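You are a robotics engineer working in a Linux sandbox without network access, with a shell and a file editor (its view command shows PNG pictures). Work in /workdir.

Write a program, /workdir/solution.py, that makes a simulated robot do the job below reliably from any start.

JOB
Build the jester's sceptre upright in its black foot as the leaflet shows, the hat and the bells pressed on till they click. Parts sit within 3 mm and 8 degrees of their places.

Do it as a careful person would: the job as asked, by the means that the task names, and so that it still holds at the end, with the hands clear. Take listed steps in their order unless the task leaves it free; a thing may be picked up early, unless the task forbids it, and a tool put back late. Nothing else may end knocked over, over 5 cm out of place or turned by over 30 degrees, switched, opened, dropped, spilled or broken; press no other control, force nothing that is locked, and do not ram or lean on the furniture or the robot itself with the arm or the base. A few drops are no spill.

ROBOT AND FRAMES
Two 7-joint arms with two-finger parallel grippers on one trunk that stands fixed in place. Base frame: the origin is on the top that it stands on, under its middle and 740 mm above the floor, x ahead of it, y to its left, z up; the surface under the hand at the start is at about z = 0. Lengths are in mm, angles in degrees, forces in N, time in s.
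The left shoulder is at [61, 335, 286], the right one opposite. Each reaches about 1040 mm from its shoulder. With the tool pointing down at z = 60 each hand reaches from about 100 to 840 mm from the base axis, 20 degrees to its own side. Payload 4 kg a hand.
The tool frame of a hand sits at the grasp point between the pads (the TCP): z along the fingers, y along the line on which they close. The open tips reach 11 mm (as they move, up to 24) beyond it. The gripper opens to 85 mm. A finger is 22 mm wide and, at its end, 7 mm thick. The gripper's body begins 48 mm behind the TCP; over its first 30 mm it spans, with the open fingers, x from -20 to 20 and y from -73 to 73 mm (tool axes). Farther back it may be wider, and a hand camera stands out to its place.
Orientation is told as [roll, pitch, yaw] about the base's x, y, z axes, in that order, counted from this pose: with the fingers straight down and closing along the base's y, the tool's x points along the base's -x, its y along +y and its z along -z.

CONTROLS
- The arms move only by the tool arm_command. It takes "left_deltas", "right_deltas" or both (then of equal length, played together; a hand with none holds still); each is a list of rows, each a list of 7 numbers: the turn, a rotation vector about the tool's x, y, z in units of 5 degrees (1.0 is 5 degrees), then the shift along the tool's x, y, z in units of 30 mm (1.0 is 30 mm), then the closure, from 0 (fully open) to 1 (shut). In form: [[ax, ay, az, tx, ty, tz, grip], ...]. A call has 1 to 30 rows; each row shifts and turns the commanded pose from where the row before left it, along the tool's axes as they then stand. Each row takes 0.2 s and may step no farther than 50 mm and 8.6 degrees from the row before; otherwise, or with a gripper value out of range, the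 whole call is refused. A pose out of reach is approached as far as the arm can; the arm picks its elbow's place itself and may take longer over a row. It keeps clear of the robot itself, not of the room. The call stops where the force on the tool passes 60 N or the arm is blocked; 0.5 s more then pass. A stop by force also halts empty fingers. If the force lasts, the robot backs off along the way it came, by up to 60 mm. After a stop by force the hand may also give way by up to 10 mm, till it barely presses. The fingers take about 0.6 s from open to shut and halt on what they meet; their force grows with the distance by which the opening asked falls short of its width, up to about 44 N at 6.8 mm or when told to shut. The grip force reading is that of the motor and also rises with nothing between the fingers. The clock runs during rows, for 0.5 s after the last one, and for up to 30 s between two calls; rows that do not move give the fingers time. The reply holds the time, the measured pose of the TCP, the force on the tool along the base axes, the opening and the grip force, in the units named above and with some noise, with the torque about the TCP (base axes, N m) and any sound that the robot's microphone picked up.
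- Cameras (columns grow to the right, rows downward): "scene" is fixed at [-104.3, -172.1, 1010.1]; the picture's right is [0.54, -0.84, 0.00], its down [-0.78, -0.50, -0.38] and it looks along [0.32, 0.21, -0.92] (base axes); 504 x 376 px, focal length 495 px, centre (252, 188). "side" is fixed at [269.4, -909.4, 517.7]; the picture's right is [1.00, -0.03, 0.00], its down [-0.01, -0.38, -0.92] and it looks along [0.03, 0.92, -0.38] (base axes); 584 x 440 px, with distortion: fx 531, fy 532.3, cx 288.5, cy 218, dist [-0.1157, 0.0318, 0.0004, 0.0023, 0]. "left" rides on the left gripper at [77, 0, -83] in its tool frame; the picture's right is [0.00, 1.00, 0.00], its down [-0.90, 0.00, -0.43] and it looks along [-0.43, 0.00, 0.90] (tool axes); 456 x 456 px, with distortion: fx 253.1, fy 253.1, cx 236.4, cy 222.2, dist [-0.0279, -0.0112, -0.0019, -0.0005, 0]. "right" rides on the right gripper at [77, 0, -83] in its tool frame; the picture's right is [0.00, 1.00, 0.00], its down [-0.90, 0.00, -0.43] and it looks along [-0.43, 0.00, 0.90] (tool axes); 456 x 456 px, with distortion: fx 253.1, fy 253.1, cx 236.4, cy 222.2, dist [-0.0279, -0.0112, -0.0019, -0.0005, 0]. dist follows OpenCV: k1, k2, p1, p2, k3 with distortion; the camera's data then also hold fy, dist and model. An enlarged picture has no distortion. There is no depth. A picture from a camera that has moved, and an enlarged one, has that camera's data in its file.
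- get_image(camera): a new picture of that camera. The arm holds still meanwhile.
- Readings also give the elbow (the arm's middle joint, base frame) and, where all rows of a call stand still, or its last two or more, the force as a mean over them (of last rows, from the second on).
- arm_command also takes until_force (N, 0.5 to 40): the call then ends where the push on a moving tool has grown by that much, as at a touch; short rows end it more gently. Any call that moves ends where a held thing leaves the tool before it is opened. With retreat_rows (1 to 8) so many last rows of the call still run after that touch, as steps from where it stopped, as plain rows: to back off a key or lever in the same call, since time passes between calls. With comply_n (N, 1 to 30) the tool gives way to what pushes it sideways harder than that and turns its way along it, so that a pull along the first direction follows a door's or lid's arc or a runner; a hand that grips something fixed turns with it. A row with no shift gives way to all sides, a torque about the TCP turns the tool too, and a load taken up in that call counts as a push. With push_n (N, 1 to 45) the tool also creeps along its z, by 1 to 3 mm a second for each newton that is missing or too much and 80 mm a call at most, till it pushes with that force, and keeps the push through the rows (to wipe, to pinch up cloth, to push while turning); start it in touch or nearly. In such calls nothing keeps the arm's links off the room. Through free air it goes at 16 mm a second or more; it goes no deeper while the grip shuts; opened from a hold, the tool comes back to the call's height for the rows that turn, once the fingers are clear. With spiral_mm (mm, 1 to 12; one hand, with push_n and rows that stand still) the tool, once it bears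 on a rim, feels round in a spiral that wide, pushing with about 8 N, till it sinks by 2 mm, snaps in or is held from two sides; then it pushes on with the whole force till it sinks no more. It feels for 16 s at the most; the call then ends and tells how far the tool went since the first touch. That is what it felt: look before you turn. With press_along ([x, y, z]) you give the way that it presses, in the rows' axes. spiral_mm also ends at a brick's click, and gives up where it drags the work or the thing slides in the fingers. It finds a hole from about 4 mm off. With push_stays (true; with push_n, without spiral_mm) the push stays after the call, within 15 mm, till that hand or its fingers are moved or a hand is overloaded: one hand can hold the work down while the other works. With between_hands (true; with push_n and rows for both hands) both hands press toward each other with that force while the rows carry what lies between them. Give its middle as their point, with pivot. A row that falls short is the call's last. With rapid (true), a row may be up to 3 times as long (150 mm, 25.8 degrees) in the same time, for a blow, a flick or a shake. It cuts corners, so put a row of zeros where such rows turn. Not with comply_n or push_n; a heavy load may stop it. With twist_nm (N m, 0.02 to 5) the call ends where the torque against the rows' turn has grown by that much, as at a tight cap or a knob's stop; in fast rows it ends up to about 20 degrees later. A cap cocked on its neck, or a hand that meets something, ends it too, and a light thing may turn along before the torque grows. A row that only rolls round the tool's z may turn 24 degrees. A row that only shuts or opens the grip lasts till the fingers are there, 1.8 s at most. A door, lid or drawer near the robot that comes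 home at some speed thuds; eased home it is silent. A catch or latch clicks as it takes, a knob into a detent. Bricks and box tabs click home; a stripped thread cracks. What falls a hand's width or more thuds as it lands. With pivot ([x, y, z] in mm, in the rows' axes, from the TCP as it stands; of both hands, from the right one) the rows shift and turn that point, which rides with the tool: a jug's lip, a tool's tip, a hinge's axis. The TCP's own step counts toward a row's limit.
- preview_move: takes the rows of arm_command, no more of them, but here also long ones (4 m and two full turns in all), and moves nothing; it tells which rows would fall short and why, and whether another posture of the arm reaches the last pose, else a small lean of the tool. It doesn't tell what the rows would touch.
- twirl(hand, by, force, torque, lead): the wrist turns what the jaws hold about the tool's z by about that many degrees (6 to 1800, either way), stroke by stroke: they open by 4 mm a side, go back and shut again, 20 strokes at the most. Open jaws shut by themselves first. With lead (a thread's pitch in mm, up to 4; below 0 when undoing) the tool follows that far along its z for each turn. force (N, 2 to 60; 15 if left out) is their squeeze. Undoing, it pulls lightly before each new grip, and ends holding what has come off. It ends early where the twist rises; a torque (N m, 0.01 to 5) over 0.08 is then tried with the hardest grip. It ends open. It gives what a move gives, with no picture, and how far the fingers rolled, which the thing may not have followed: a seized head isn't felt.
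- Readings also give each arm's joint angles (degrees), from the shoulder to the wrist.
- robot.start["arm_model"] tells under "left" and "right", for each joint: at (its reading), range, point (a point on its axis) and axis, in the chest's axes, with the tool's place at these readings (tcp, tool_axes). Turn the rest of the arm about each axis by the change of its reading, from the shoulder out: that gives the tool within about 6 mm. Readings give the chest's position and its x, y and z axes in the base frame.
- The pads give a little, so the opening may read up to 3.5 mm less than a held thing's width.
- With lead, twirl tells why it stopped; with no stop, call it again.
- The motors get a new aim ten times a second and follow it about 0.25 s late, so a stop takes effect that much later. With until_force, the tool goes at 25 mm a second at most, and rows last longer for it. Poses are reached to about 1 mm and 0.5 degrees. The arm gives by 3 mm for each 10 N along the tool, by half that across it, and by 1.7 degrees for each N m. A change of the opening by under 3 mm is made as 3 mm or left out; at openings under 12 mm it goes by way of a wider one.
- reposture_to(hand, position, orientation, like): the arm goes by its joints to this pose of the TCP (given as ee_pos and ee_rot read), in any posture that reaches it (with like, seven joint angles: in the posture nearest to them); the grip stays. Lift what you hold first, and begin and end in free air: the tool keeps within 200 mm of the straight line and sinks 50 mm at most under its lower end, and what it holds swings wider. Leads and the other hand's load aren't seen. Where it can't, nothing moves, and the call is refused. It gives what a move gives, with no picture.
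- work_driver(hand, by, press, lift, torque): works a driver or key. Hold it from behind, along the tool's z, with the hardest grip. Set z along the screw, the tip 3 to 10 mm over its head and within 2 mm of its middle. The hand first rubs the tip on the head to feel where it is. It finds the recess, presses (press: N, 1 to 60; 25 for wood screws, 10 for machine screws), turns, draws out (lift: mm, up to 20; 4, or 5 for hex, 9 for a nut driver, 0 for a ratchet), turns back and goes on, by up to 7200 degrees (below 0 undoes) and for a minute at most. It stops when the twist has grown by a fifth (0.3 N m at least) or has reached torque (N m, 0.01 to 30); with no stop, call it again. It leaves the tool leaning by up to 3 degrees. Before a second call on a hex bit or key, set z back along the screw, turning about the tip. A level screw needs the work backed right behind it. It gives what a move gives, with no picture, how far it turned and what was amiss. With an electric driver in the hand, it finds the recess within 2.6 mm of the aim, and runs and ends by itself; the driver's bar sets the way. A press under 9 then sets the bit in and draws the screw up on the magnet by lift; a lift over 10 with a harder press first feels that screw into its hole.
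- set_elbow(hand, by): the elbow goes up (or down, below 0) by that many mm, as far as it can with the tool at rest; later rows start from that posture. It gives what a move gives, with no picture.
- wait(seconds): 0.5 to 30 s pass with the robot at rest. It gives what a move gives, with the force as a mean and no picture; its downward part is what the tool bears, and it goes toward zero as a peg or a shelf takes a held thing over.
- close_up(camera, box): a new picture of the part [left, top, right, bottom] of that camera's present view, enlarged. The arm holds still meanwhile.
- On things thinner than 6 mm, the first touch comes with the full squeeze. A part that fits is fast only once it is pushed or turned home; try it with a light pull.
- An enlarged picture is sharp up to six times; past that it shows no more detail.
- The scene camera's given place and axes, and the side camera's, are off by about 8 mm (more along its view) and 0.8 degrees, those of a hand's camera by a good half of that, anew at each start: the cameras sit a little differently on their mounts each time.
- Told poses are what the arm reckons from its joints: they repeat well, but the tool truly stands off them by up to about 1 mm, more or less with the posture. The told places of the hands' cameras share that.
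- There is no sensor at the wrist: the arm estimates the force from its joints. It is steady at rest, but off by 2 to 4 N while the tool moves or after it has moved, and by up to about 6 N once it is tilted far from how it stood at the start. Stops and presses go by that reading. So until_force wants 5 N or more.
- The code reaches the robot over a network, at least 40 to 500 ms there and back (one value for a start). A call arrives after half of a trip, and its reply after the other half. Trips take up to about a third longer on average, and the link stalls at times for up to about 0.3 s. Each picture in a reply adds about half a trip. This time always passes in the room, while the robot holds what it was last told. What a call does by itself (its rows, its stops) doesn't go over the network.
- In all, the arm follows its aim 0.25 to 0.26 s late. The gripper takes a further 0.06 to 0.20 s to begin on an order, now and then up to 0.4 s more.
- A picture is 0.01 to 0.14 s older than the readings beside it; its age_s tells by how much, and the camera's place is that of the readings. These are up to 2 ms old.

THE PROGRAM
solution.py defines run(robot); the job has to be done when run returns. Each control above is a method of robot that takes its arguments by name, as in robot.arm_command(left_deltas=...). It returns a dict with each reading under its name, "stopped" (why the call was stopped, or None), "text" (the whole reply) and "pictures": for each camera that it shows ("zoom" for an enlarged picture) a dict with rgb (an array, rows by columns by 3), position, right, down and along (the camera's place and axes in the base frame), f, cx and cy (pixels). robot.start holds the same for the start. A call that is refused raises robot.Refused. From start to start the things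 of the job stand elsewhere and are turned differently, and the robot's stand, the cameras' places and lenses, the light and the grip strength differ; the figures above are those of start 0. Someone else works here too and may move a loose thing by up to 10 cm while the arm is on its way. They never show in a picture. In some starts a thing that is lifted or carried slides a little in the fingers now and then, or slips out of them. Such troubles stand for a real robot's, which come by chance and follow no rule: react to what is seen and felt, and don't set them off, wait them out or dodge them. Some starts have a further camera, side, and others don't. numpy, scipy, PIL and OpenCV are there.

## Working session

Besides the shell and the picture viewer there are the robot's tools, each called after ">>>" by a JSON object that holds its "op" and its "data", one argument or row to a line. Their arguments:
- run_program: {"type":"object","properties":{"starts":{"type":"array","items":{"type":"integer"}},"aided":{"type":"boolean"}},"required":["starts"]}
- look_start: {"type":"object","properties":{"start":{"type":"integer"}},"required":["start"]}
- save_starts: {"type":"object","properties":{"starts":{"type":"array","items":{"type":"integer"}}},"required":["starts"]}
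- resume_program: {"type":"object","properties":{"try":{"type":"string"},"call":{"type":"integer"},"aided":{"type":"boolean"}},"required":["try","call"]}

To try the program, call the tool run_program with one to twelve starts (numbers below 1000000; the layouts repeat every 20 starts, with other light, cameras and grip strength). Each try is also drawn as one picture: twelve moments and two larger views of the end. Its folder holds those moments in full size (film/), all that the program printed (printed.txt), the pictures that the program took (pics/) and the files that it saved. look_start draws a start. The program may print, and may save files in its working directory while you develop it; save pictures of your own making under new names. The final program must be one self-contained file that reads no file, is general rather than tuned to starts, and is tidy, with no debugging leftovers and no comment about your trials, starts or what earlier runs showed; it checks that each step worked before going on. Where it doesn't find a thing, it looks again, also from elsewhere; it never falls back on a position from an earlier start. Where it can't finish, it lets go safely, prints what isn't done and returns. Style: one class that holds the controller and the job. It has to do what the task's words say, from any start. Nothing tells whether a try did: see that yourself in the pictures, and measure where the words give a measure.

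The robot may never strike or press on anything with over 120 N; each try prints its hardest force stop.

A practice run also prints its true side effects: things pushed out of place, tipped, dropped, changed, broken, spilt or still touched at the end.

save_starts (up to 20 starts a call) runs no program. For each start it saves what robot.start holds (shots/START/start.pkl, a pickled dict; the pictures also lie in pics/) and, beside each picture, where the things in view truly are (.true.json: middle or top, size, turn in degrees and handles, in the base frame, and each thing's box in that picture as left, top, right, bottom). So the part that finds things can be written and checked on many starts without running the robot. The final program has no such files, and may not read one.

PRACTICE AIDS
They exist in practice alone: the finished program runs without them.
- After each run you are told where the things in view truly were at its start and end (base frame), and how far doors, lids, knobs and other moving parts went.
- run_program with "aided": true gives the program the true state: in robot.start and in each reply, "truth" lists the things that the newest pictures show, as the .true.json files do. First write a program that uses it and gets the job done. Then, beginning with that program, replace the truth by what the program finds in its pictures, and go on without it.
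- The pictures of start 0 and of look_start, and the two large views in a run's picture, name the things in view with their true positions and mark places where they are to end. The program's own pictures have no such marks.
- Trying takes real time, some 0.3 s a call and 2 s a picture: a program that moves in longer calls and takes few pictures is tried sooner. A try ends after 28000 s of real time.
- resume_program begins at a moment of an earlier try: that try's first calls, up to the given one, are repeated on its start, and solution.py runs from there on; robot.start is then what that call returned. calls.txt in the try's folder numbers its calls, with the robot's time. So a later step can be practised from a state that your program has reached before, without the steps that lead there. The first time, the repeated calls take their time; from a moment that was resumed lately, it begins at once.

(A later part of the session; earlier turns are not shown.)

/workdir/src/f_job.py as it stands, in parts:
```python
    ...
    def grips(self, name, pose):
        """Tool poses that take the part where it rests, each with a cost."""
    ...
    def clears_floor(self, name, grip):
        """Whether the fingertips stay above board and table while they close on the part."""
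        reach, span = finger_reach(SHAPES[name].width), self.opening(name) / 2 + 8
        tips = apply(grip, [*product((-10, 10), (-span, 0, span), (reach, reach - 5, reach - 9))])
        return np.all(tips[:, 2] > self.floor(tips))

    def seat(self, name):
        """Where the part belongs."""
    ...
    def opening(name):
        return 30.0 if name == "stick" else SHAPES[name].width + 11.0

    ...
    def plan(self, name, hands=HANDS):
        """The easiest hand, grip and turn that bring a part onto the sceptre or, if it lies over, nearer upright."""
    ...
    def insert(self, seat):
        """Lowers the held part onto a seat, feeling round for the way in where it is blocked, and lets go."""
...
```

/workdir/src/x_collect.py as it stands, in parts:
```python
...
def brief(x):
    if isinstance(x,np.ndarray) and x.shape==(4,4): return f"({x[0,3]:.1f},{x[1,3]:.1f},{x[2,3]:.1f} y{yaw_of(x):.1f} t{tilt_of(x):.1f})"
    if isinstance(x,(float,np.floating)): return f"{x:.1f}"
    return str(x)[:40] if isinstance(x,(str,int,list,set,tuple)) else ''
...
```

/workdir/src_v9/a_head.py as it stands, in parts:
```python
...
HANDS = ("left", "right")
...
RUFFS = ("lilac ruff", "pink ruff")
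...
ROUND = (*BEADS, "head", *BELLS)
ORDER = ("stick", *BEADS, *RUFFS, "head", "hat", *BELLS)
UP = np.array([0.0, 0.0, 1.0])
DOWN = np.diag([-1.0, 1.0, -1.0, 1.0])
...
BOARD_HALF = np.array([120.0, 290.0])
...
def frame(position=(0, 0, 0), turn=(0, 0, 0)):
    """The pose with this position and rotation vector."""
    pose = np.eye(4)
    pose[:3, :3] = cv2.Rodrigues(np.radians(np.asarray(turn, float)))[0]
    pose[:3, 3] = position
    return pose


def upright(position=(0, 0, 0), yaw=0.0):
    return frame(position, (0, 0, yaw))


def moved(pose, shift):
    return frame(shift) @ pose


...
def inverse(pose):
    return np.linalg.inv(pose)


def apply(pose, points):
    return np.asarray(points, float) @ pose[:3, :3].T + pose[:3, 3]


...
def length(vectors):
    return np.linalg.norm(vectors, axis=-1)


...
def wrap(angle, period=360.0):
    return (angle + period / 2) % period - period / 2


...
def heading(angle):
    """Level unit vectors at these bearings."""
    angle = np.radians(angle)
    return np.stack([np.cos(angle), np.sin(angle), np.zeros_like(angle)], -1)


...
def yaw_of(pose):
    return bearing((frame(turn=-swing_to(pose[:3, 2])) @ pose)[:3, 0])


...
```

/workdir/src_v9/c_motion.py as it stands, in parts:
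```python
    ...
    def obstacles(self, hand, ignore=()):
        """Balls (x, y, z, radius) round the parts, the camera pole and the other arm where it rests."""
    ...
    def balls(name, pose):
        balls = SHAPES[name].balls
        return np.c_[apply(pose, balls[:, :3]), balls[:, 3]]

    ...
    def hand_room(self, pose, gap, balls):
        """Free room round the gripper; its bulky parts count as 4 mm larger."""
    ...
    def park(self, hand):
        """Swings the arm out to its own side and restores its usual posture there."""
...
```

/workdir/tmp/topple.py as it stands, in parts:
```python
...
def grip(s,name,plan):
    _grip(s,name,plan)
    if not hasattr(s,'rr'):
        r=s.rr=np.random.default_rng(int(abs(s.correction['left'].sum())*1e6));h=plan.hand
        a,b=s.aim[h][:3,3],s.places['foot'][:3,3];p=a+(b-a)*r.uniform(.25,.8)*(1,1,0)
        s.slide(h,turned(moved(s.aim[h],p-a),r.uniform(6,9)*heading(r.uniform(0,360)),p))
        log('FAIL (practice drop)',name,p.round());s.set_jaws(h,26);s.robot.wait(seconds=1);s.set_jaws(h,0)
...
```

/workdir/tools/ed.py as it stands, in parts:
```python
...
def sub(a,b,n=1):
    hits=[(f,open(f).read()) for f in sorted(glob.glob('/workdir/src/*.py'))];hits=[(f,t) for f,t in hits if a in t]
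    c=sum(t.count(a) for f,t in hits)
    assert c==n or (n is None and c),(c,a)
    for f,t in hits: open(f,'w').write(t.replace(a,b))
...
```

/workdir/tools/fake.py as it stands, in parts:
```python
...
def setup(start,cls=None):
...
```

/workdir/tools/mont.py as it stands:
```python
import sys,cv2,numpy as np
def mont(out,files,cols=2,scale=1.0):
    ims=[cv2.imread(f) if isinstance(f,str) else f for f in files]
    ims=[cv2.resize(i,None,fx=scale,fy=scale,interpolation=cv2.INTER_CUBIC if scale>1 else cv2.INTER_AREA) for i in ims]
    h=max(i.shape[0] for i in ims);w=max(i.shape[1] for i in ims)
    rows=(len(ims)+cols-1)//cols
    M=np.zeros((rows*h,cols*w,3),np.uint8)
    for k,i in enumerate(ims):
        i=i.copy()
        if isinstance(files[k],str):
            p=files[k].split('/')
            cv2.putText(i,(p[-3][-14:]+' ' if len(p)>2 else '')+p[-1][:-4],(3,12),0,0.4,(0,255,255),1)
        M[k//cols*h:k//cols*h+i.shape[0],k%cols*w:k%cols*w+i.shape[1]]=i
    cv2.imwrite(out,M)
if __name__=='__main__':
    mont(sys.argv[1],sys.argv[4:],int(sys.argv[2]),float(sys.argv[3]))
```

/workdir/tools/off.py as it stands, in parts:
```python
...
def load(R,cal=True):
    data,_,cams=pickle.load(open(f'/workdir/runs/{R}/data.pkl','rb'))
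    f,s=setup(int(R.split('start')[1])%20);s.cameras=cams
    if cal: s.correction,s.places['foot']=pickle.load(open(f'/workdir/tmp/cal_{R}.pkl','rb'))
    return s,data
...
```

```bash
cd /workdir && cat src/b_shapes.py; cat src/e_find.py
```

```text
def ring(z, radius, y=0.0):
    """Points and tangents along a level circle."""
    angles = np.linspace(0, 360, int(np.clip(7 * radius, 24, 110)), endpoint=False)
    return np.c_[radius * heading(angles) + (0, y, z), heading(angles + 90)]


def border(corners, z, count=10):
    """Points and tangents along a level polygon."""
    corners = np.c_[corners, np.full(len(corners), z)]
    sides = np.roll(corners, -1, 0) - corners
    return np.concatenate([np.c_[corners + share * sides, unit(sides)] for share in np.linspace(0.12, 0.88, count)])


def star(outer, inner):
    return (np.tile([outer, inner], 8)[:, None] * heading(np.arange(16) * 22.5))[:, :2]


def square(side):
    return np.array([(1, 1), (-1, 1), (-1, -1), (1, -1)]) * side / 2


def column(low, high, radius, top_radius=None, y=0.0):
    return np.array([0, y, low]), np.array([0, y, high]), radius, top_radius or radius


def ball_ring(count, radius, z, size):
    return [(*(radius * heading(angle) + z * UP), size) for angle in np.arange(count) * 360 / count]


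def shape(middle, size, balls, edges, cones=(), globes=(), prisms=(), width=None):
    """A part as cones, cut globes and prisms with its sharp edges, and balls that enclose it."""
    return SimpleNamespace(middle=middle * UP, size=size, width=width, balls=np.array(balls, float),
                           edges=np.concatenate(edges), cones=cones, globes=globes, prisms=prisms)


def ruff_shape(outer, inner):
    corners = star(outer, inner)
    return shape(3.5, 2 * outer, ball_ring(8, outer - 5, 3.5, 5) + ball_ring(6, inner - 7, 3.5, 7),
                 [border(corners, 7), border(corners, 0), ring(7, 4.3), ring(0, 4.3)],
                 prisms=[(corners, 0, 7)], width=2 * outer)


def mask_edges():
    """Points and tangents along the mask that is painted on the head."""
    around = heading(np.linspace(0, 360, 15))[:, :2]
    rim = np.concatenate([np.linspace(a, b, 12, endpoint=False) for a, b in zip(MASK, MASK[1:])])
    lines = []
    for curve, side in product((rim, (26, 9.5) + around * (11.5, 7), (26, 10) + around * (4.3, 5.5)), (-1, 1)):
        level, rise, _ = heading(curve[:, 1]).T[..., None]
        points = 21.8 * (level * heading(180 + side * curve[:, 0]) + rise * UP) + 19 * UP
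        lines.append(np.c_[points, unit(np.gradient(points, axis=0))])
    return np.concatenate(lines)


def hat_shape():
    cones = [column(1, 14, 17.9), column(14, 18, 17.9, 14.9), column(14, 26, 10, 6.7), column(26, 39.3, 6.7, 4.2)]
    edges = [ring(0, 16.8), ring(1, 17.9), ring(14, 17.9), ring(18, 14.9), ring(0, 4.2)]
    balls = ball_ring(8, 10, 9, 9) + [(0, 0, 28, 8)]
    for _, y, z in PEGS:
        cones += [column(z - 4.7, z, 4.9, y=y), column(z, z + 4.3, 2.2, y=y)]
        edges += [ring(z, 4.9, y), ring(z, 2.2, y), ring(z + 4.3, 2.2, y)]
        balls.append((0, y, z - 1, 7))
    for side in (-1, 1):
        spine = np.array([(7, 18.4, 9), (20, 26.1, 6.4), (38, 31.5, 4)]) * (side, 1, 1)
        cones += [(np.r_[0, a[:2]], np.r_[0, b[:2]], a[2], b[2]) for a, b in zip(spine, spine[1:])]
        balls += [(0, 17 * side, 24, 8), (0, 29 * side, 29, 7)]
    return shape(20, 96, balls, edges, cones, width=36)


def spot(colour, z, inner, outer):
    """Marks of a round patch: one ring that shows the colour and one round it that does not."""
    circle = heading(np.arange(0, 360, 30))
    return [(colour, 1, inner * circle + z * UP), (colour, -1, outer * circle + z * UP)]


MOUNT = frame((77, 0, -83.4), (0, -25.5, 0)) @ upright(yaw=90)
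MASK = [(0, 17.5), (68, 31), (52, 0)]
PEGS = np.array([(0, 0, 44.0), (0, 40, 39.0), (0, -40, 39.0)])
PEG_LENGTH = 5.4
STICK_LENGTH = 204.0
FOOT_HEIGHT = 30.0
SOCKET_FLOOR = 10.0
SEATS = {"green bead": 90.0, "yellow bead": 105.6, "red bead": 121.4, "lilac ruff": 137.3,
         "pink ruff": 144.3, "head": 151.2, "hat": 191.0}
TIP_EDGES = [ring(188, 4), ring(202.6, 3), ring(204.2, 2.05)]
TIP_CONES = [column(170, 188, 4), column(188, 202.6, 3)]
SHAPES = {
    "foot": shape(25, 104, ball_ring(24, 44, 8, 9) + ball_ring(12, 28, 12, 10) + [(0, 0, 14, 20)],
                  [border(square(12.5), 30, 30), ring(29.1, 19.7), ring(22.1, 22), ring(14.4, 51.9)],
                  [column(0, 14.4, 51.9), column(22.1, 29.1, 22, 19.7)]),
    "stand": shape(12, 50, ball_ring(8, 13, 12, 14), [border(square(36), 24)]),
    "stick": shape(102, 204, np.r_[np.linspace((0, 0, 7, 8), (0, 0, 85, 12), 10),
                                   np.linspace((0, 0, 95, 5), (0, 0, 200, 5), 16)],
                   [ring(20, 9), ring(90, 11), ring(90, 4), *TIP_EDGES],
                   [column(20, 85, 9), column(85, 90, 11), column(90, 170, 4), *TIP_CONES], width=8),
    "tip": shape(196, 40, [(0, 0, 196, 9)], TIP_EDGES, TIP_CONES),
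    "handle": shape(150, 110, [(0, 0, 0, 9), (0, 0, 90, 11)], [ring(20, 9), ring(90, 11), ring(90, 4)],
                    [column(20, 85, 9), column(85, 90, 11), column(90, 140, 4)]),
    "tenon": shape(1, 40, [(0, 0, 0, 9)], [border(square(11.8), 1.2, 40)], [column(20, 40, 9)],
                   prisms=[(square(11.8), 1.2, 20)]),
    "lilac ruff": ruff_shape(29.1, 19.2),
    "pink ruff": ruff_shape(23.1, 15.25),
    "head": shape(19, 44, [(0, 0, 19, 22)], [ring(38, 4.45), ring(0, 4.45), mask_edges()],
                  globes=[(19.1, 21.85, 0, 38)], width=44),
    "hat": hat_shape(),
    **dict.fromkeys(BEADS, shape(8, 26, [(0, 0, 8, 13)], [ring(z, r) for z in (0, 16) for r in (4.45, 10.25)],
                                 globes=[(8, 12.9, 0, 16)], width=26)),
    **dict.fromkeys(BELLS, shape(7, 17, [(0, 0, 7, 8.5)],
                                 [ring(0, 4.6), ring(0, 2.5), ring(6.15, 8.4), ring(7.35, 8.4)],
                                 globes=[(7, 8.4, 0, 16)], width=17)),
}
SHAPES.update({f"ball of {name}": shape(part.middle[2], part.size, part.balls, [np.empty((0, 6))],
                                        globes=[(*part.globes[0][:2], -99, 99)])
               for name, part in SHAPES.items() if name in ROUND})
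MARKS = {
    "foot": [("black", 0.3, ring(18, 44)[::6, :3]), ("black", 0.1, ring(25, 20)[::12, :3]),
             ("wood", 0.6, ring(5, 66)[::5, :3])],
    "stick": spot("purple", 90, 8, 17),
    "lilac ruff": spot("purple", 7, 15, 35),
    "pink ruff": spot("pink", 7, 12, 29),
    "head": spot("white", 23, 14, 30),
    "hat": [("gold", 0.25, ring(8, 12)[::7, :3]), ("gold", 0.15, np.linspace((0, 0, 28), (0, 0, 40), 5)),
            ("purple", 0.3, np.linspace((0, 18, 25), (0, 38, 32), 8)),
            ("green", 0.3, np.linspace((0, -18, 25), (0, -38, 32), 8))],
    "green bead": spot("green", 9, 10, 19),
    "red bead": spot("red", 9, 10, 19),
    "yellow bead": spot("gold", 9, 11, 19),
    **dict.fromkeys(BELLS, spot("gold", 8, 5, 12.5)),
}
STRIPES = [("purple", 0.25, np.linspace((0, -7, 86), (0, 7, 87), 6)),
           *((colour, weight, np.linspace((0, aside, 23), (0, aside, 84), 16))
             for colour in ("purple", "gold") for weight, aside in ((0.9, 0), (-0.3, 15), (-0.3, -15)))]


def is_fallen_stick(name, pose):
    return name == "stick" and tilt_of(pose) > 30


def marks_of(name, pose):
    return STRIPES if is_fallen_stick(name, pose) else MARKS[name]


def resting_poses(name, upset):
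    """The ways in which a part may rest over a point of the board, each in all its turns that look different."""
    def all_round(*ways):
        return [[upright(yaw=yaw) @ way for yaw in range(0, 360, 8)] for way in ways]

    if name == "hat":
        return all_round(np.eye(4), frame(22.2 * UP, (0, 113.5, 0)), frame(22.2 * UP, (0, -113.5, 0)))
    if name == "stick":
        return [[frame(4 * UP)]] + all_round(frame((-87.5, 0, 8.5), (0, 88, 0))) * upset
    return [[frame(8 * (name in RUFFS) * UP)]]


def is_inside(part, points):
    """Which points, in the part's frame, lie within its body."""
    inside, z = np.zeros(points.shape[:-1], bool), points[..., 2]
    for a, b, first, last in part.cones:
        along, height = (points - a) @ unit(b - a), length(b - a)
        aside = length(points - a - along[..., None] * unit(b - a))
        inside |= (along > 0.05) & (along < height - 0.05) & (aside < first + (last - first) * along / height - 0.1)
    for middle, radius, low, high in part.globes:
        inside |= (length(points - middle * UP) < radius - 0.05) & (z > low + 0.05) & (z < high - 0.05)
    for corners, low, high in part.prisms:
        sector = ((bearing(points) - bearing(corners[0])) // (360 / len(corners))).astype(int) % len(corners)
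        side, offset = (np.roll(corners, -1, 0) - corners)[sector], points[..., :2] - corners[sector]
        depth = (side[..., 0] * offset[..., 1] - side[..., 1] * offset[..., 0]) / length(side)
        inside |= (depth > 0.1) & (z > low + 0.05) & (z < high - 0.05)
    return inside


def outline(part, eye):
    """Points and tangents of the edges and contours seen from this place, in the part's frame."""
    lines = [part.edges]
    for a, b, first, last in part.cones:
        axis = unit(b - a)
        aside = eye - a - (eye - a) @ axis * axis
        facing = (first + (last - first) * (eye - a) @ axis / length(b - a)) / max(length(aside), 1e-6)
        for side in (-1, 1) if abs(facing) < 0.97 else ():
            out = facing * unit(aside) + side * np.sqrt(1 - facing ** 2) * np.cross(axis, unit(aside))
            start, run = a + first * out, b - a + (last - first) * out
            count = int(np.clip(length(np.cross(run, unit(eye - a))), 1, 20))
            shares = (np.arange(count) + 0.5) / count
            lines.append(np.c_[start + np.outer(shares, run), np.tile(unit(run), (count, 1))])
    for middle, radius, low, high in part.globes:
        sight = eye - middle * UP
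        forward = radius ** 2 / length(sight)
        circle, facing = ring(forward, np.sqrt(radius ** 2 - forward ** 2)), frame(middle * UP, swing_to(sight))
        circle = np.c_[apply(facing, circle[:, :3]), circle[:, 3:] @ facing[:3, :3].T]
        lines.append(circle[(circle[:, 2] > low) & (circle[:, 2] < high)])
    lines = np.concatenate(lines)
    steps = np.r_[0.7, 1.5, np.arange(2.5, part.size, 2.0)]
    rays = lines[:, None, :3] + steps[:, None] * unit(eye - lines[:, :3])[:, None]
    return lines[~is_inside(part, rays).any(1)]


class SceptreBuilder:
    """Drives both arms and their cameras through the leaflet's steps."""

    def __init__(self, robot):
        self.robot = robot
        self.reply = robot.start
        self.arms = robot.start["arm_model"]
        self.offset = {hand: np.zeros(3) for hand in HANDS}
        self.aim = {hand: self.tool(hand) for hand in HANDS}
        self.closure = dict.fromkeys(HANDS, 0.0)
        self.cameras = {name: self.view(name, robot.start["pictures"][name]) for name in HANDS}
        self.correction = {name: np.eye(4) for name in self.cameras}
        self.cast_votes = {name: np.zeros((101, 101)) for name in self.cameras}
        self.calibrated = set()
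        self.board = None
        self.places = {}
        self.built = []
        self.finished = []
        self.upset = set()
        self.held = None
        self.at_work = None
        self.clicked = False
        self.setbacks = {hand: [] for hand in HANDS}
        self.dice = np.random.default_rng(0)


    # ---- Finding the parts by their colours ----

    def balanced(self, view):
        """The picture without its camera's cast: the tint under which its pictures show most grey and wood."""
        tint, votes = tints(view.rgb)[0].ravel(), self.cast_votes[view.camera]
        grey, wood = (np.histogram2d(cast.real, cast.imag, len(votes), [(-0.505, 0.505)] * 2)[0]
                      for cast in (tint, tint - WOOD))
        votes += ndimage.gaussian_filter(grey, 2.5) * ndimage.gaussian_filter(wood, 2.5)
        red, blue = np.array(np.unravel_index(votes.argmax(), votes.shape)) / 100 - 0.5
        return view.rgb / np.exp([red, 0, blue])

    def colours(self, view):
        """A mask for each colour, with the board's wood as the measure of tint and brightness."""
        if view.colours is None:
            tint, blue = tints(self.balanced(view))
            wood = np.abs(tint - WOOD) < 0.14
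            if wood.mean() > 0.05:
                tint += WOOD - np.median(tint[wood].real) - 1j * np.median(tint[wood].imag)
            light = blue - np.median(blue[wood] if wood.any() else blue)
            hue, strength = np.angle(tint, deg=True), np.abs(tint)
            view.colours = {name: (np.abs(wrap(hue - angle)) < tolerance) & (strength > least)
                            for name, (angle, tolerance, least) in HUES.items()}
            glints = (np.abs(wrap(hue - 279)) < 10) & (strength > 0.24)
            view.colours.update(wood=np.abs(tint - WOOD) < 0.17, white=(strength < 0.19) & (light > 0.2),
                                black=(strength < 0.2) & (light < 0.2),
                                gold=ndimage.binary_propagation(view.colours["gold"], mask=glints))
        return view.colours

    def unclaimed(self, view, name):
        """The picture's colour masks without what other known parts cover."""
        free = np.ones(view.rgb.shape[:2], np.uint8)
        for other in self.places.keys() - {name, "stand"}:
            balls = self.balls(other, self.places[other])
            depths = np.maximum(apply(inverse(self.eye(view)), balls[:, :3])[:, 2], 50)
            for pixel, radius in zip(self.project(view, balls[:, :3]), (balls[:, 3] + 2) * view.focal[0] / depths):
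                cv2.circle(free, (int(pixel[0]), int(pixel[1])), int(radius), 0, -1)
        return {colour: free * mask for colour, mask in self.colours(view).items()}

    def sample(self, view, mask, points):
        return ndimage.map_coordinates(mask, self.project(view, points).T[::-1], order=0).T

    def likeness(self, view, masks, marks, pose, shifts=np.zeros((1, 3))):
        """How well a part's colour marks agree with the picture, for each shift of its pose."""
        return sum(weight * self.sample(view, masks[colour], apply(pose, points) + shifts[:, None]).mean(1)
                   for colour, weight, points in marks)

    def floor(self, points):
        """The height of the board or the table under these points."""
        return BOARD_TOP * np.all(np.abs(points - self.board)[..., :2] < BOARD_HALF + 4, -1)

    def ground(self, middle, half, step=3.0):
        """A grid of points on the board and on the table round it."""
        x, y = np.meshgrid(*(np.arange(at - far, at + far, step) for at, far in zip(middle, half)))
        points = np.c_[x.ravel(), y.ravel(), np.full(x.size, BOARD_TOP)]
        if self.board is None:
            return points
        points[:, 2] = self.floor(points)
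        return points[points[:, 0] < self.board[0] + BOARD_HALF[0] + 45]

    def overlooks(self, view, points):
        """Which points the picture shows from steeply enough above."""
        rays = self.eye(view)[:3, 3] - points
        return self.in_sight(view, points, 10) & (length(rays[..., :2]) < 0.85 * rays[..., 2])

    def locate(self, name, view, ground):
        """Where on this ground the view shows the part; None if it doesn't."""
        best, highest, masks = None, 0.95, self.unclaimed(view, name)
        for poses in resting_poses(name, name in self.upset):
            marks = marks_of(name, poses[0])
            spots = ground[self.overlooks(view, ground + apply(poses[0], marks[0][2].mean(0)))]
            hints = [self.likeness(view, masks, marks[:1], pose, spots) for pose in poses[::12]]
            spots = spots[np.max(hints, 0) > 0.3 * marks[0][1]]
            if len(spots) == 0:
                continue
            scores = np.array([self.likeness(view, masks, marks, pose, spots) for pose in poses])
            for _ in range(3):
                turn, index = np.unravel_index(scores.argmax(), scores.shape)
                score, near = scores[turn, index], length(spots - spots[index]) < 25
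                if score < (0.75 if name == "foot" else 0.45):
                    break
                middle = spots[near & (scores[turn] > score - 0.05)].mean(0)
                pose, found = self.align_turned(
                    name, moved(poses[turn], middle), fan(18 * (name in RUFFS), 9),
                    [view], (4, 4, 0, 0, 0, 6 * (name in RUFFS or len(poses) > 1)), 5)
                if score + found > highest:
                    best, highest = pose, score + found
                scores[:, near] = 0
        return best

    def take_stock(self, view, names=MARKS):
        """Brings the loose parts' places up to date with the view; one that fell may be far out on the table."""
        for name in (name for name in names if name != "foot" and name not in self.built):
            pose = self.places.pop(name, None)
            if pose is None or (self.overlooks(view, self.balls(name, pose)[:, :3]).all()
                                and self.likeness(view, self.unclaimed(view, name), marks_of(name, pose), pose) < 0.6):
                aside, margin = ((-100, 100, 0), (160, 230)) if name in self.upset else (0, (150, 60))
                pose = self.locate(name, view, self.ground(self.board + aside, BOARD_HALF + margin))
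            if pose is not None:
                self.places[name] = pose
                if name == "stick" and name not in self.upset:
                    self.places["stand"] = upright((*pose[:2, 3], BOARD_TOP))

    def find_foot(self, hand):
        """Looks over the table ahead for the foot, on whose board everything lies."""
        for x, y in product((280, 400), (-60, -220, 120)):
            point = np.array([x, y, BOARD_TOP])
            self.look_at(hand, point, 410 * UP, 170)
            foot = self.locate("foot", self.picture(hand), self.ground(point, (260, 330), 5))
            if foot is not None:
                self.places["foot"] = foot
                self.board = apply(foot, (45, 0, -BOARD_TOP))
                return
        raise RuntimeError("the foot is nowhere to be seen")

    def survey(self, hand, wanted):
        """Looks over board and table, from one place after another, until these parts have been seen afresh."""
        for name in wanted:
            self.places.pop(name, None)
        for x, y in ((0, -140), (0, 140), (60, 0), (-90, -200), (-90, 200), (-120, 0), (60, -220), (60, 220),
                     (0, 380), (-230, 120), (-230, -120), (-60, -350), (-130, 500), (80, 500)):
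            point = self.board + (x, y, BOARD_TOP)
            try:
                self.look_at(hand, point, 390 * UP, 170)
            except RuntimeError:
                continue
            self.take_stock(self.close_up(hand, point, 200), MARKS if self.calibrated else wanted)
            if self.places.keys() >= set(wanted):
                return
        raise RuntimeError("not found: " + ", ".join(name for name in wanted if name not in self.places))

    # ---- Measuring a loose part ----

    def find_face(self, poses, views):
        """The head's pose, among these and their turns about its hole, whose mask lies as the views show it."""
        around, up = np.meshgrid(np.arange(-180, 180, 2), np.arange(2, 34, 2))
        (_, brow), (corner, top), (cheek, _) = MASK
        mask = up < np.interp(abs(around), (0, corner), (brow, top))
        mask &= abs(around) < np.interp(up, (0, top), (cheek, corner))
        level, rise, _ = np.moveaxis(heading(up), -1, 0)[..., None]
        normals = level * heading(around + 180) + rise * UP
        scores = np.zeros((len(poses), 180))
        for (index, pose), view in product(enumerate(poses), views):
            points = apply(pose, 21.8 * normals + 19 * UP)
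            facing = ((normals @ pose[:3, :3].T) * unit(self.eye(view)[:3, 3] - points)).sum(-1) > 0.1
            purple = self.sample(view, self.colours(view)["purple"], points)
            votes = (purple - 0.4) * facing * self.in_sight(view, points)
            scores[index] += [(np.roll(mask, step, 1) * votes).sum() for step in range(180)]
        index, step = np.unravel_index(scores.argmax(), scores.shape)
        return poses[index] @ upright(yaw=2 * step)

    def find_hole(self, name, middle, views):
        """The pose of a round part about this middle that lays its rims on the edges in the views."""
        part, rise = SHAPES[name], np.linspace(0 if name in BEADS else -1, 1, 4000)[:, None]
        axes = heading(137.508 * np.arange(len(rise))) * np.sqrt(1 - rise ** 2) + rise * UP
        turns = Rotation.from_rotvec([-swing_to(axis) for axis in axes], degrees=True).as_matrix()
        rims = part.edges[part.edges[:, 5] == 0]
        points, tangents, scores = middle + (rims[:, :3] - part.middle) @ turns, rims[:, 3:] @ turns, 0
        for view in views:
            pixels = self.project(view, points)
            normals = unit(self.project(view, points + 0.1 * tangents) - pixels)[..., ::-1] * (1, -1)
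            facing = unit(points - middle) @ unit(self.eye(view)[:3, 3] - middle) > 0.35
            scores += ((self.agreement(view, pixels, normals) - 0.26) * facing).sum(1)
        return frame(middle, swing_to(axes[np.argmax(scores)])) @ frame(-part.middle)

    def examine_all_round(self, hand, name, pose, view):
        """Fits a part that may lie any way round to this view and more from the sides."""
        views, middle = [view], apply(pose, SHAPES[name].middle)
        for side in bearing(middle - self.stand(hand)) + np.array([90, 180, 270, 0]):
            with suppress(RuntimeError):
                self.look_at(hand, middle, 150 * UP + 120 * heading(side), 20)
                views.append(self.picture_of(hand, name, pose))
        if name in ROUND:
            for _ in range(2):
                pose, _ = self.align(f"ball of {name}", pose, views, (5, 5, 6, 0, 0, 0), 9)
            middle = apply(pose, SHAPES[name].middle)
            pose = self.find_hole(name, middle, views)
            if name == "head":
                pose = self.find_face([pose, turned(pose, 180 * pose[:3, 0], middle)], views)
            pose, _ = self.align(name, pose, views, (1, 1, 1, 3, 3, 3), 0)
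        else:
            for leans in (20, 10):
                starts = [pose] + [turned(pose, lean, middle) for lean in leans * heading(np.arange(0, 360, 60))]
                pose, _ = self.align_from(name, starts, views, (5, 5, 6, 9, 9, 6), 9)
        return self.align(name, pose, [view], (1.5, 1.5, 0.3, 0, 0, 0), 2)

    def examine(self, hand, name, like=None):
        """Measures a loose part from above; False if it is no longer there."""
        pose, part = self.places[name], SHAPES[name]
        tall = name == "stick" and not is_fallen_stick(name, pose)
        away, span = (135, 30) if tall else (230, 55) if name in ("stick", "hat") else (185, 30)
        self.look_at(hand, apply(pose, STICK_LENGTH * UP if tall else part.middle), away * UP, span, like)
        self.take_stock(self.picture(hand))
        if name not in self.places or length(apply(self.places[name], part.middle) - apply(pose, part.middle)) > 25:
            return False
        pose = self.places[name]
        view = self.picture_of(hand, name, pose)
        if name == "hat":
            pose = self.locate(name, view, self.ground(pose[:3, 3], (25, 25), 2))
            if pose is None:
                return False
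        rise, lean = (5, 1) if name in RUFFS else (0.7, 0) if name in ROUND else (0.7, 2)
        play = (4, 4, rise, lean, lean, 6 * (name in ("hat", *RUFFS)))
        turns = fan(21 if name in RUFFS else 6 if name == "hat" and tilt_of(pose) < 45 else 0)
        pose, score = self.align_turned(name, pose, turns, [view], play, 6)
        if name == "head":
            pose, score = self.align(name, self.find_face([pose], [view]), [view], (1, 1, 0.5, 1, 1, 3), 1)
        if not tall and (name in self.upset or score < 0.6):
            pose, score = self.examine_all_round(hand, name, pose, view)
        if score > 0.35:
            self.places[name] = pose
        return score > 0.35
```

View /workdir/runs/038_start111/film.png

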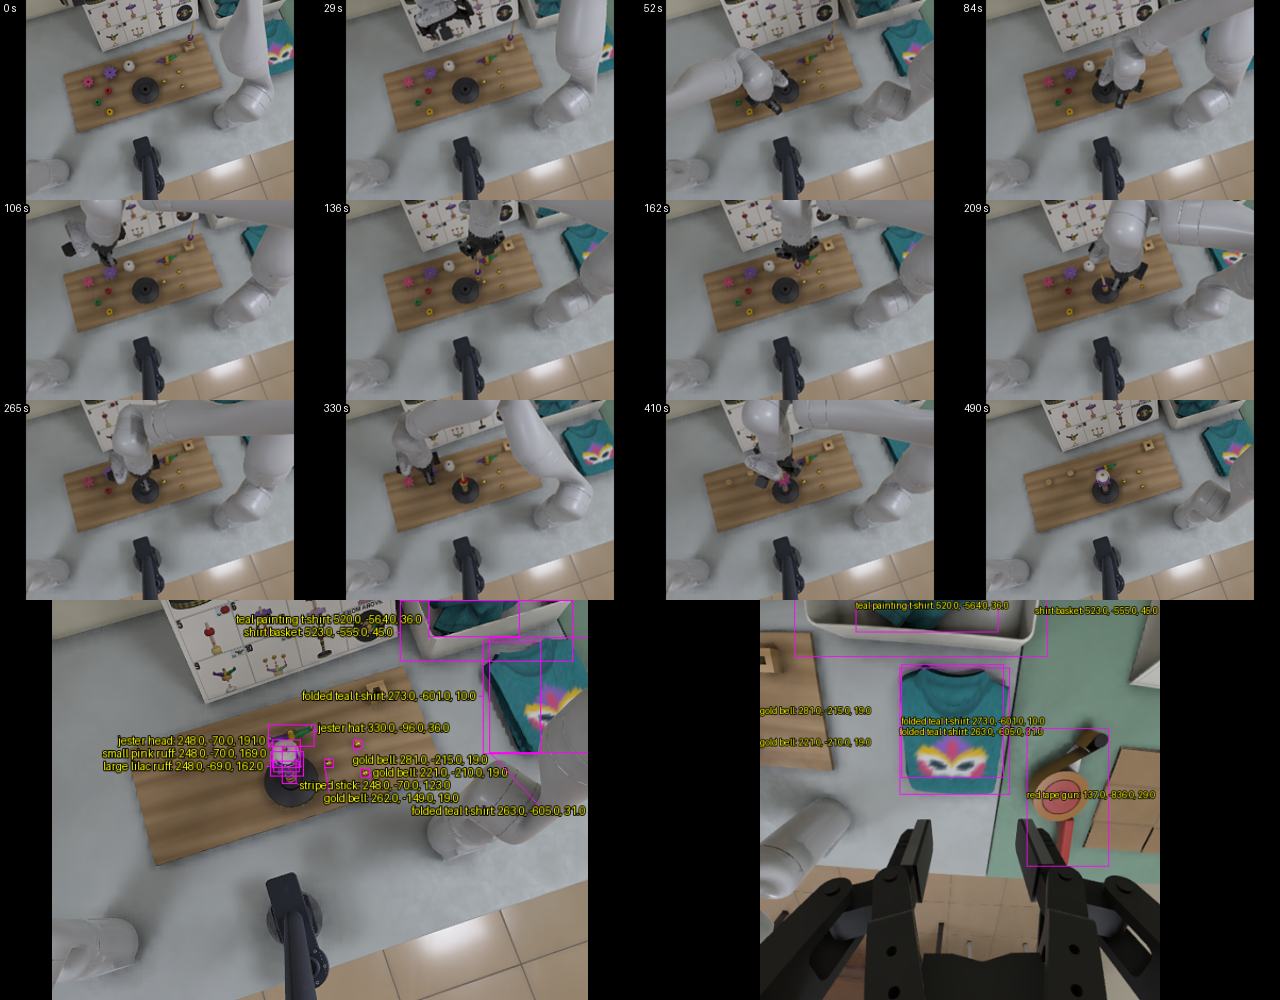

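```bash
cd /workdir && cat tools/fake.py; cat tmp/h6.py; cat src/x_collect.py | head -80
```

```text
"""kinematic stand-in; exec after the solution source"""
import pickle,json,glob
class Fake:
    class Refused(Exception):pass
    def __init__(s,start):
        s.start=pickle.load(open(f'/workdir/shots/{start}/start.pkl','rb'))
        s.k=SceptreBuilder(s);s.q={h:s.k.joints(h) for h in HANDS};s.T={h:s.k.kinematics(h,s.q[h][None])[0][0] for h in HANDS};s.g={h:85. for h in HANDS};s.width=0;s.rows=0
        s.start.update(s.rep())
        for h in HANDS: s.start['pictures'][h].update(s.cam(h))
        s.truth=[]
        for f in glob.glob(f'/workdir/shots/{start}/pics/*.true.json'):
            for t in json.load(open(f))['things']:
                if not any(t['name']==u['name'] and t.get('centre')==u.get('centre') for u in s.truth): s.truth.append(t)
    def cam(s,h):
        C=s.T[h]@MOUNT;return dict(position=C[:3,3],right=C[:3,0],down=C[:3,1],along=C[:3,2])
    def rep(s,text=''):
        r={'stopped':None,'text':text,'chest position':s.start['chest position'],'time_s':s.rows*.2}
        for h in HANDS:
            r.update({h+'_ee_pos':list(s.T[h][:3,3]),h+'_ee_rot':list(Rotation.from_matrix((s.T[h]@DOWN)[:3,:3]).as_euler('xyz',degrees=True)),h+'_finger_gap':s.g[h],h+'_wrist_force':[0,0,0],h+'_joint angles':list(s.q[h]),h+'_gripper_force':0})
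        return r
    def ik(s,h,q,T):
        lo,hi=np.transpose(s.k.arms[h]['range'])
        for _ in range(12):
            P,pl,ax=[x[0] for x in s.k.kinematics(h,q[None])]
            e=np.r_[(T-P)[:3,3]/300,np.radians(turn_of(T@inverse(P)))]
            if length(e)<1e-4:break
            J=np.c_[np.cross(ax,P[:3,3]-pl)/300,ax]
            q=np.clip(q+np.clip(np.degrees(J@np.linalg.solve(J.T@J+1e-4*np.eye(6),e)),-20,20),lo,hi)
        return q,length(e)<.01
    def follow(s,h,rows):
        q,T=s.q[h],s.T[h]
        for r in rows:
            N=T@frame(np.array(r[3:6])*30,np.array(r[:3])*5);q2,ok=s.ik(h,q,N)
            if not ok:return q,T,False
            q,T=q2,N
        return q,T,True
    def arm_command(s,left_deltas=None,right_deltas=None,**k):
        h,rows=('left',left_deltas) if left_deltas else('right',right_deltas)
        assert len(rows)<=30 and all(length(r[:3])*5<8.6 and length(r[3:6])*30<50 for r in rows)
        s.q[h],s.T[h],ok=s.follow(h,rows);s.g[h]=max(85*(1-rows[-1][6]),s.width);s.rows+=len(rows);s.q3=max(getattr(s,'q3',0),abs(s.q[h][2])*(s.rows>80))
        return s.rep('' if ok else 'out of reach')
    def preview_move(s,left_deltas=None,right_deltas=None):
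        h,rows=('left',left_deltas) if left_deltas else('right',right_deltas)
        assert len(rows)<=30
        return {'text':'ok' if s.follow(h,rows)[2] else 'short'}
    def reposture_to(s,hand,position,orientation,like):
        T=frame(position,Rotation.from_euler('xyz',orientation,degrees=True).as_rotvec(degrees=True))@DOWN
        s.q[hand],ok=s.ik(hand,np.array(like),T);assert ok;s.T[hand]=T;return s.rep()
    def set_elbow(s,hand,by):
        q=s.q[hand].copy()
        for _ in range(40):
            c=[s.ik(hand,q+np.eye(7)[2]*d,s.T[hand]) for d in(0,-8,8)]
            z=[s.k.kinematics(hand,t[None])[1][0,3,2]-1e3*(not ok) for t,ok in c]
            if np.argmax(z)==0:break
            q=c[np.argmax(z)][0]
        s.q[hand]=q;s.elbows=getattr(s,'elbows',0)+1;return s.rep()
def setup(start,cls=None):
    f=Fake(start);s=(cls or SceptreBuilder)(f);b=iter(BELLS)
    for t in f.truth:
        n=NAMES.get(t['name']) or (next(b) if t['name']=='gold bell' else None)
        if n:s.places[n]=true_pose(t)
    s.places['foot']=upright(s.places['stick'][:3,3]*(1,1,0)+(-120,215,11))
    s.places['stand']=upright(s.places['stick'][:3,3]*(1,1,0)+11*UP);s.board=s.places['foot'][:3,3]*(1,1,0)+(45,0,0)
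    return f,s
exec(open('/workdir/tools/off.py').read())
s,data=load('033_start139',False)
d=data[-1];s.correction=d[5];s.places=dict(d[4]);s.board=apply(s.places['foot'],(45,0,-11));s.built=list(ORDER[:9]);s.upset={'bell 2'};s.at_work='left'
_,dd=load('032_start139',False)
n='bell 2';P=s.places[n]=dd[115][4][n];print(brief(P),s.board,P[:3,2])
for g,c in s.grips(n,P): print(brief(g@DOWN),c,round(200*abs(g[:3,1]@P[:3,2])),round(s.hand_room(g,28,s.obstacles('left',[n]))))
print(s.plan(n).cost)

import pickle, time
def log(*a):
    with open('log.txt','a') as f: print(*a,file=f)
NAMES={'striped stick':'stick','large lilac ruff':'lilac ruff','small pink ruff':'pink ruff','jester head':'head','jester hat':'hat','iron foot':'foot',**{b:b for b in BEADS}}
def true_pose(t):
    return upright(t['centre'],t['yaw'])@frame(turn=(t['tilt'],0,0))@upright((0,0,-t['size'][2]/2),90)
class Spy:
    def __init__(s,r): s.r=r;s.start=r.start;s.Refused=r.Refused;s.truth={};s.bells=[];s.see(r.start);s.n=0
    def see(s,rep):
        bells=[]
        for t in rep.get('truth',[]):
            if t['name'] in NAMES: s.truth[NAMES[t['name']]]=t
            if t['name']=='gold bell': bells.append(t)
        free=list(BELLS)
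        D=lambda t,b: length(np.array(t['centre'])-s.truth[b]['centre']) if b in s.truth else 50
        for t in sorted(bells,key=lambda t:min(D(t,b) for b in BELLS)):
            b=min(free,key=lambda b:D(t,b));free.remove(b);s.truth[b]=t
    def __getattr__(s,k):
        def call(**a):
            rep=getattr(s.r,k)(**a);s.see(rep);s.n+=1
            for l in rep['text'].split('\n'):
                if k not in('close_up','get_image') and not l.startswith(('left_','right_','chest','time_s','every row')) and k not in('set_elbow','preview_move') and 'joints allow' not in l and 'as much as was asked' not in l: log('   !',s.n,k,l[:250])
            return rep
        return call
def brief(x):
    if isinstance(x,np.ndarray) and x.shape==(4,4): return f"({x[0,3]:.1f},{x[1,3]:.1f},{x[2,3]:.1f} y{yaw_of(x):.1f} t{tilt_of(x):.1f})"
    if isinstance(x,(float,np.floating)): return f"{x:.1f}"
    return str(x)[:40] if isinstance(x,(str,int,list,set,tuple)) else ''
class Dev(SceptreBuilder):
    data=None;stage=''
    def view(s,c,p):
        v=super().view(c,p)
        if s.data is not None:
            v.id=len(s.data);s.data.append((s.stage,s.held and s.held.name,SimpleNamespace(**vars(v)),dict(s.robot.truth),dict(s.places),dict(s.correction),s.held and s.held.grasp))
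        return v
    quiet=0
    def locate(s,n,v,g):
        s.quiet+=1;r=super().locate(n,v,g);views=[v];s.quiet-=1
        if r is not None: log('    locate',n,views[0].id,brief(r),s.err(n,r))
        return r
    def err(s,n,P):
        n={'tip':'stick','handle':'stick','tenon':'stick'}.get(n,n)
        if n not in s.robot.truth: return ''
        T=min((true_pose(s.robot.truth[b]) for b in (BELLS if n in BELLS else [n]) if b in s.robot.truth),key=lambda T:length((T-P)[:3,3]))
        return f"err {(apply(P,SHAPES[n].middle*(n in ROUND or is_fallen_stick(n,P)))-apply(T,SHAPES[n].middle*(n in ROUND or is_fallen_stick(n,P)))).round(1)} y{wrap(yaw_of(P)-yaw_of(T),45 if n in RUFFS else 1e-3 if n in BEADS+BELLS else 360):.0f} T{tilt_of(T):.0f}"
    def align_turned(s,n,P,turns,views,*a):
        s.quiet+=1;r=super().align_turned(n,P,turns,views,*a);s.quiet-=1
        if not s.quiet: log('    fit',n,views[-1].id,brief(r[0]),f"{r[1]:.2f}",s.err(n,r[0]))
        return r
    def align_from(s,n,P,views,*a):
        s.quiet+=1;r=super().align_from(n,P,views,*a);s.quiet-=1
        if not s.quiet: log('    fit',n,views[-1].id,brief(r[0]),f"{r[1]:.2f}",s.err(n,r[0]))
        return r
    def align(s,n,P,views,*a):
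        r=super().align(n,P,views,*a)
        if not s.quiet: log('    fit',n,views[-1].id,brief(r[0]),f"{r[1]:.2f}",s.err(n,r[0]))
        return r
def traced(k):
    def f(s,*a):
        s.stage=k;log('' if k=='add' else ' ',k,f"#{s.robot.n}",*map(brief,a),*([a[1].hand,round(a[1].cost),round(a[1].turn),s.to_polar(a[1].hand,a[1].grip).round()] if k=='grip' else [brief(s.tool(s.held.hand)@s.held.grasp),s.gap(s.held.hand)] if k=='let_go' else []))
        try: r=getattr(SceptreBuilder,k)(s,*a)
        except Exception as e:
            if k in('add','get_ready','put_back'): log('FAIL',k,f"#{s.robot.n}",e)
            raise
        return r
    return f
for k in 'add get_ready park survey calibrate examine grip measure_sceptre insert let_go inspect turn_back press put_back'.split(): setattr(Dev,k,traced(k))
def run(robot):
    s=Dev(Spy(robot));t=time.time();s.data=[]
    try: s.build()
    finally:
        pickle.dump((s.data,None,s.cameras),open('data.pkl','wb'));log('real',round(time.time()-t),'cpu',round(time.process_time()))
```

```bash
cd /workdir && export OMP_NUM_THREADS=1 OPENBLAS_NUM_THREADS=1 && cat > tmp/mc.py <<'E'
"python3 tmp/mc.py name n [clearance]: how often a part moved by up to 100 mm leaves no plan"
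exec(open('/workdir/tools/off.py').read())
name=sys.argv[1];N=int(sys.argv[2]);CL=float(sys.argv[3]) if len(sys.argv)>3 else 6
rng=np.random.default_rng(1);bad=tot=0
if not os.path.exists('/workdir/tmp/layouts.pkl'):
    L=[]
    for st in range(148,160):
        data,_,cams=pickle.load(open(f'/workdir/runs/036_start{st}/data.pkl','rb')) if os.path.exists(f'/workdir/runs/036_start{st}/data.pkl') else (None,0,0)
    for R in sorted(glob.glob('/workdir/runs/038_start*'))+sorted(glob.glob('/workdir/runs/032_start*')):
        if not os.path.exists(R+'/data.pkl'): continue
        data,_,cams=pickle.load(open(R+'/data.pkl','rb'))
        P=next((d[4] for d in data if set(d[4])>=set(ORDER)),None)
        if P: L.append((int(R.split('start')[1]),P))
    pickle.dump(L,open('/workdir/tmp/layouts.pkl','wb'))
L=pickle.load(open('/workdir/tmp/layouts.pkl','rb'))
for st,P0 in L[:8]:
    f,s=setup(st%20);s.places=dict(P0);s.board=apply(s.places['foot'],(45,0,-11))
    for h in HANDS: s.park(h)
    s.at_work='right'
    for n in ORDER[:ORDER.index(name)]:
        s.places[n]=s.seat(n);s.built.append(n)
    base=s.places[name];k=0
    while k<N:
        P=moved(base,rng.uniform(40,100)*heading(rng.uniform(0,360)))
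        b=s.balls(name,P);o=s.obstacles('right',[name])
        gaps=length(b[:,None,:3]-o[:,:3])-b[:,3:]-o[:,3]
        if gaps.min()<CL or not np.all(np.abs(P[:2,3]-s.board[:2])<BOARD_HALF-10): continue
        k+=1;tot+=1;s.places[name]=P
        try:
            p=s.plan(name)
            if os.environ.get('V'): print(st,(P-s.places['foot'])[:2,3].round(),'gap',gaps.min().round(),p.hand,round(p.cost),brief(inverse(P)@p.grip@DOWN))
        except RuntimeError as e:
            bad+=1;print(st,'from foot',(P-s.places['foot'])[:2,3].round(),'gap',gaps.min().round(),'FAIL')
print(name,bad,'of',tot)
E
(timeout 500 python3 tmp/mc.py hat 12 > tmp/mc_hat.txt 2>&1 &) ; timeout 500 python3 tmp/mc.py "bell 1" 10 | tail -20; sleep 5; tail -30 tmp/mc_hat.txt
```

```text
bell 1 0 of 80
105 from foot [ 13. -94.] gap 15.0 FAIL
105 from foot [   9. -116.] gap 12.0 FAIL
106 from foot [ 64. -49.] gap 9.0 FAIL
111 from foot [ 77. -21.] gap 8.0 FAIL
111 from foot [ 70. -48.] gap 14.0 FAIL
hat 5 of 96
```

```bash
cd /workdir && export OMP_NUM_THREADS=1 OPENBLAS_NUM_THREADS=1 && (for n in "green bead" "lilac ruff" "bell 3"; do timeout 180 python3 tmp/mc.py "$n" 12 4 | tail -8; done > tmp/m1.txt 2>&1 &) ; for n in "pink ruff" "head" "red bead"; do timeout 180 python3 tmp/mc.py "$n" 12 4| tail -8; done; sleep 10; cat tmp/m1.txt
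```

```text
pink ruff 0 of 96
head 0 of 96
106 from foot [ 66. -63.] gap 15.0 FAIL
106 from foot [ 52. -48.] gap 5.0 FAIL
red bead 2 of 96
green bead 0 of 96
lilac ruff 0 of 96
105 from foot [39. 51.] gap 4.0 FAIL
109 from foot [59. 27.] gap 4.0 FAIL
109 from foot [ 28. -59.] gap 4.0 FAIL
bell 3 3 of 96
```

```bash
cd /workdir && export OMP_NUM_THREADS=1 OPENBLAS_NUM_THREADS=1 && cp -r src src_v9b && cat tools/ed.py | head -30 && python3 - <<'E'
import sys;sys.path.insert(0,'tools')
from ed import sub
sub('''        step = 180 if name == "hat" else 45 if name in RUFFS else 15
        yaws = yaw_of(pose) * (name not in ROUND) + np.arange(90, 450, step)
''','''        across = yaw_of(pose) * (name not in ROUND) + 90
''')
sub('''        for yaw, (lean, aside) in product(yaws, ways):
            cosine, sine, _ = heading(abs(lean))
            depth = (middle[2] - lowest - (10 - abs(aside)) * sine) / cosine
            grip = upright(middle, yaw) @ frame(turn=(0, lean, 0)) @ frame((aside, 0, reach - depth)) @ DOWN
            grips.append((grip, max(2.5 * abs(lean), 6 * abs(aside))))
''','''        for turn, (lean, aside) in product(range(0, 360, 45 if name in RUFFS else 15), ways):
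            toward_horns = abs(wrap(turn, 180)) * (name == "hat")
            if toward_horns > 30 or toward_horns + abs(lean) > 46:
                continue
            cosine, sine, _ = heading(abs(lean))
            depth = (middle[2] - lowest - (10 - abs(aside)) * sine) / cosine
            grip = upright(middle, across + turn) @ frame(turn=(0, lean, 0)) @ frame((aside, 0, reach - depth)) @ DOWN
            grips.append((grip, max(2.5 * abs(lean), 6 * abs(aside)) + 3 * toward_horns))
''')
E
cat > tmp/h7.py <<'E'
exec(open('/workdir/tools/off.py').read())
for R,n,k in (('038_start111','hat',7),('038_start108','stick',0)):
    s,data=load(R,False)
    s.places=dict(data[-1][4]);s.board=apply(s.places['foot'],(45,0,-11));s.built=list(ORDER[:k]);s.upset={'stick'}
    for h in HANDS: s.park(h)
    s.at_work='right'
    P=s.places[n]=upright((329.4,-96.2,11),-.9) if n=='hat' else upright((324.3,-20.6,19.5),92.6)@frame(turn=(0,88,0))
    print({a:brief(b) for a,b in s.places.items()})
    o=s.obstacles('right',[n]);gap=s.opening(n)
    L=[(round(s.hand_room(g,gap,o),1),round(s.hand_room(g@frame(-50*UP),gap,o),1),brief(g@DOWN),round(c),s.clears_floor(n,g)) for g,c in s.grips(n,P)]
    for l in sorted(L)[::-1][:8]: print(l)
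    try: p=s.plan(n);print(p.hand,p.cost,brief(p.grip@DOWN))
    except RuntimeError as e: print(e)
E
python3 tmp/h7.py; timeout 400 python3 tmp/mc.py hat 24
```

```text
import re,glob
def sub(a,b,n=1):
    hits=[(f,open(f).read()) for f in sorted(glob.glob('/workdir/src/*.py'))];hits=[(f,t) for f,t in hits if a in t]
    c=sum(t.count(a) for f,t in hits)
    assert c==n or (n is None and c),(c,a)
    for f,t in hits: open(f,'w').write(t.replace(a,b))
def method(name,new):
    "replace a whole method of the class"
    for f in sorted(glob.glob('/workdir/src/[b-f]*.py')):
        t=open(f).read();m=re.search(r'^    def %s\(.*?(?=^\n*(    def |    @|    # ----|def )|\Z)'%name,t,re.S|re.M)
        if m: open(f,'w').write(t[:m.start()]+new.strip('\n')+'\n'+t[m.end():]);return
    raise KeyError(name)
{'foot': '(248.0,-70.0,11.0 y0.3 t0.0)', 'stand': '(368.1,-284.5,11.0 y0.0 t0.0)', 'stick': '(248.0,-70.0,21.0 y0.3 t0.1)', 'green bead': '(247.8,-70.0,111.0 y0.3 t0.0)', 'yellow bead': '(247.7,-70.1,126.6 y0.3 t0.0)', 'red bead': '(247.7,-70.0,142.4 y0.3 t0.0)', 'lilac ruff': '(248.4,-69.6,158.3 y0.6 t0.2)', 'pink ruff': '(248.0,-70.2,165.3 y0.0 t0.3)', 'head': '(248.4,-70.3,172.8 y-0.2 t0.2)', 'bell 1': '(280.9,-214.4,11.0 y0.0 t0.0)', 'bell 2': '(262.9,-148.3,11.0 y0.0 t0.0)', 'bell 3': '(220.5,-209.7,11.0 y0.0 t0.0)', 'hat': '(329.4,-96.2,11.0 y-0.9 t0.0)'}
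(np.float64(3.2), np.float64(12.4), '(329.9,-97.2,38.8 y119.1 t8.0)', 110, np.True_)
(np.float64(2.7), np.float64(30.9), '(330.6,-98.3,39.5 y119.1 t16.0)', 130, np.True_)
(np.float64(1.4), np.float64(38.5), '(330.3,-99.9,39.7 y104.1 t24.0)', 105, np.True_)
(np.float64(1.4), np.float64(26.6), '(330.3,-99.9,39.7 y-75.9 t24.0)', 105, np.True_)
(np.float64(0.2), np.float64(21.9), '(330.0,-98.6,39.5 y104.1 t16.0)', 85, np.True_)
(np.float64(0.2), np.float64(21.9), '(330.0,-98.6,39.5 y-75.9 t16.0)', 85, np.True_)
(np.float64(-0.3), np.float64(-0.3), '(329.4,-96.2,37.7 y119.1 t0.0)', 90, np.True_)
(np.float64(-1.4), np.float64(27.2), '(329.3,-100.1,39.7 y89.1 t24.0)', 60, np.True_)
right 135.50803236611924 (330.3,-99.9,39.7 y104.1 t24.0)
{'foot': '(248.2,29.8,11.0 y0.1 t0.0)', 'stand': '(368.3,-185.2,11.0 y0.0 t0.0)', 'lilac ruff': '(358.3,140.0,19.0 y0.0 t0.0)', 'pink ruff': '(348.1,229.9,19.0 y-0.6 t0.0)', 'head': '(358.2,30.0,11.0 y-0.0 t0.0)', 'hat': '(338.1,-85.3,11.0 y0.2 t0.0)', 'green bead': '(222.1,155.2,11.0 y0.0 t0.0)', 'red bead': '(291.2,166.3,11.0 y0.0 t0.0)', 'yellow bead': '(302.5,108.4,11.0 y-0.0 t0.0)', 'bell 1': '(280.7,-178.2,11.0 y0.0 t0.0)', 'bell 2': '(296.8,-139.0,11.0 y0.0 t0.0)', 'bell 3': '(207.6,-126.4,11.0 y0.0 t0.0)', 'stick': '(324.3,-20.6,19.5 y92.6 t88.0)'}
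(np.float64(-5.5), np.float64(33.5), '(319.0,95.7,42.7 y92.6 t13.0)', 22, np.True_)
(np.float64(-5.5), np.float64(33.5), '(319.0,95.7,42.7 y-87.4 t13.0)', 22, np.True_)
(np.float64(-5.5), np.float64(29.9), '(316.6,149.2,44.1 y92.6 t28.0)', 45, np.True_)
(np.float64(-5.5), np.float64(29.9), '(316.6,149.2,44.1 y-87.4 t28.0)', 45, np.True_)
(np.float64(-6.1), np.float64(30.3), '(318.8,101.3,42.4 y92.6 t28.0)', 29, np.True_)
(np.float64(-6.1), np.float64(30.3), '(318.8,101.3,42.4 y-87.4 t28.0)', 29, np.True_)
(np.float64(-6.2), np.float64(36.4), '(319.3,90.6,41.6 y92.6 t2.0)', 14, np.True_)
(np.float64(-6.2), np.float64(36.4), '(319.3,90.6,41.6 y-87.4 t2.0)', 14, np.True_)
no hand can take the stick where it is
108 from foot [ 77. -22.] gap 9.0 FAIL
109 from foot [ 96. -80.] gap 6.0 FAIL
109 from foot [  69. -209.] gap 6.0 FAIL
109 from foot [101. -79.] gap 9.0 FAIL
hat 4 of 192
```

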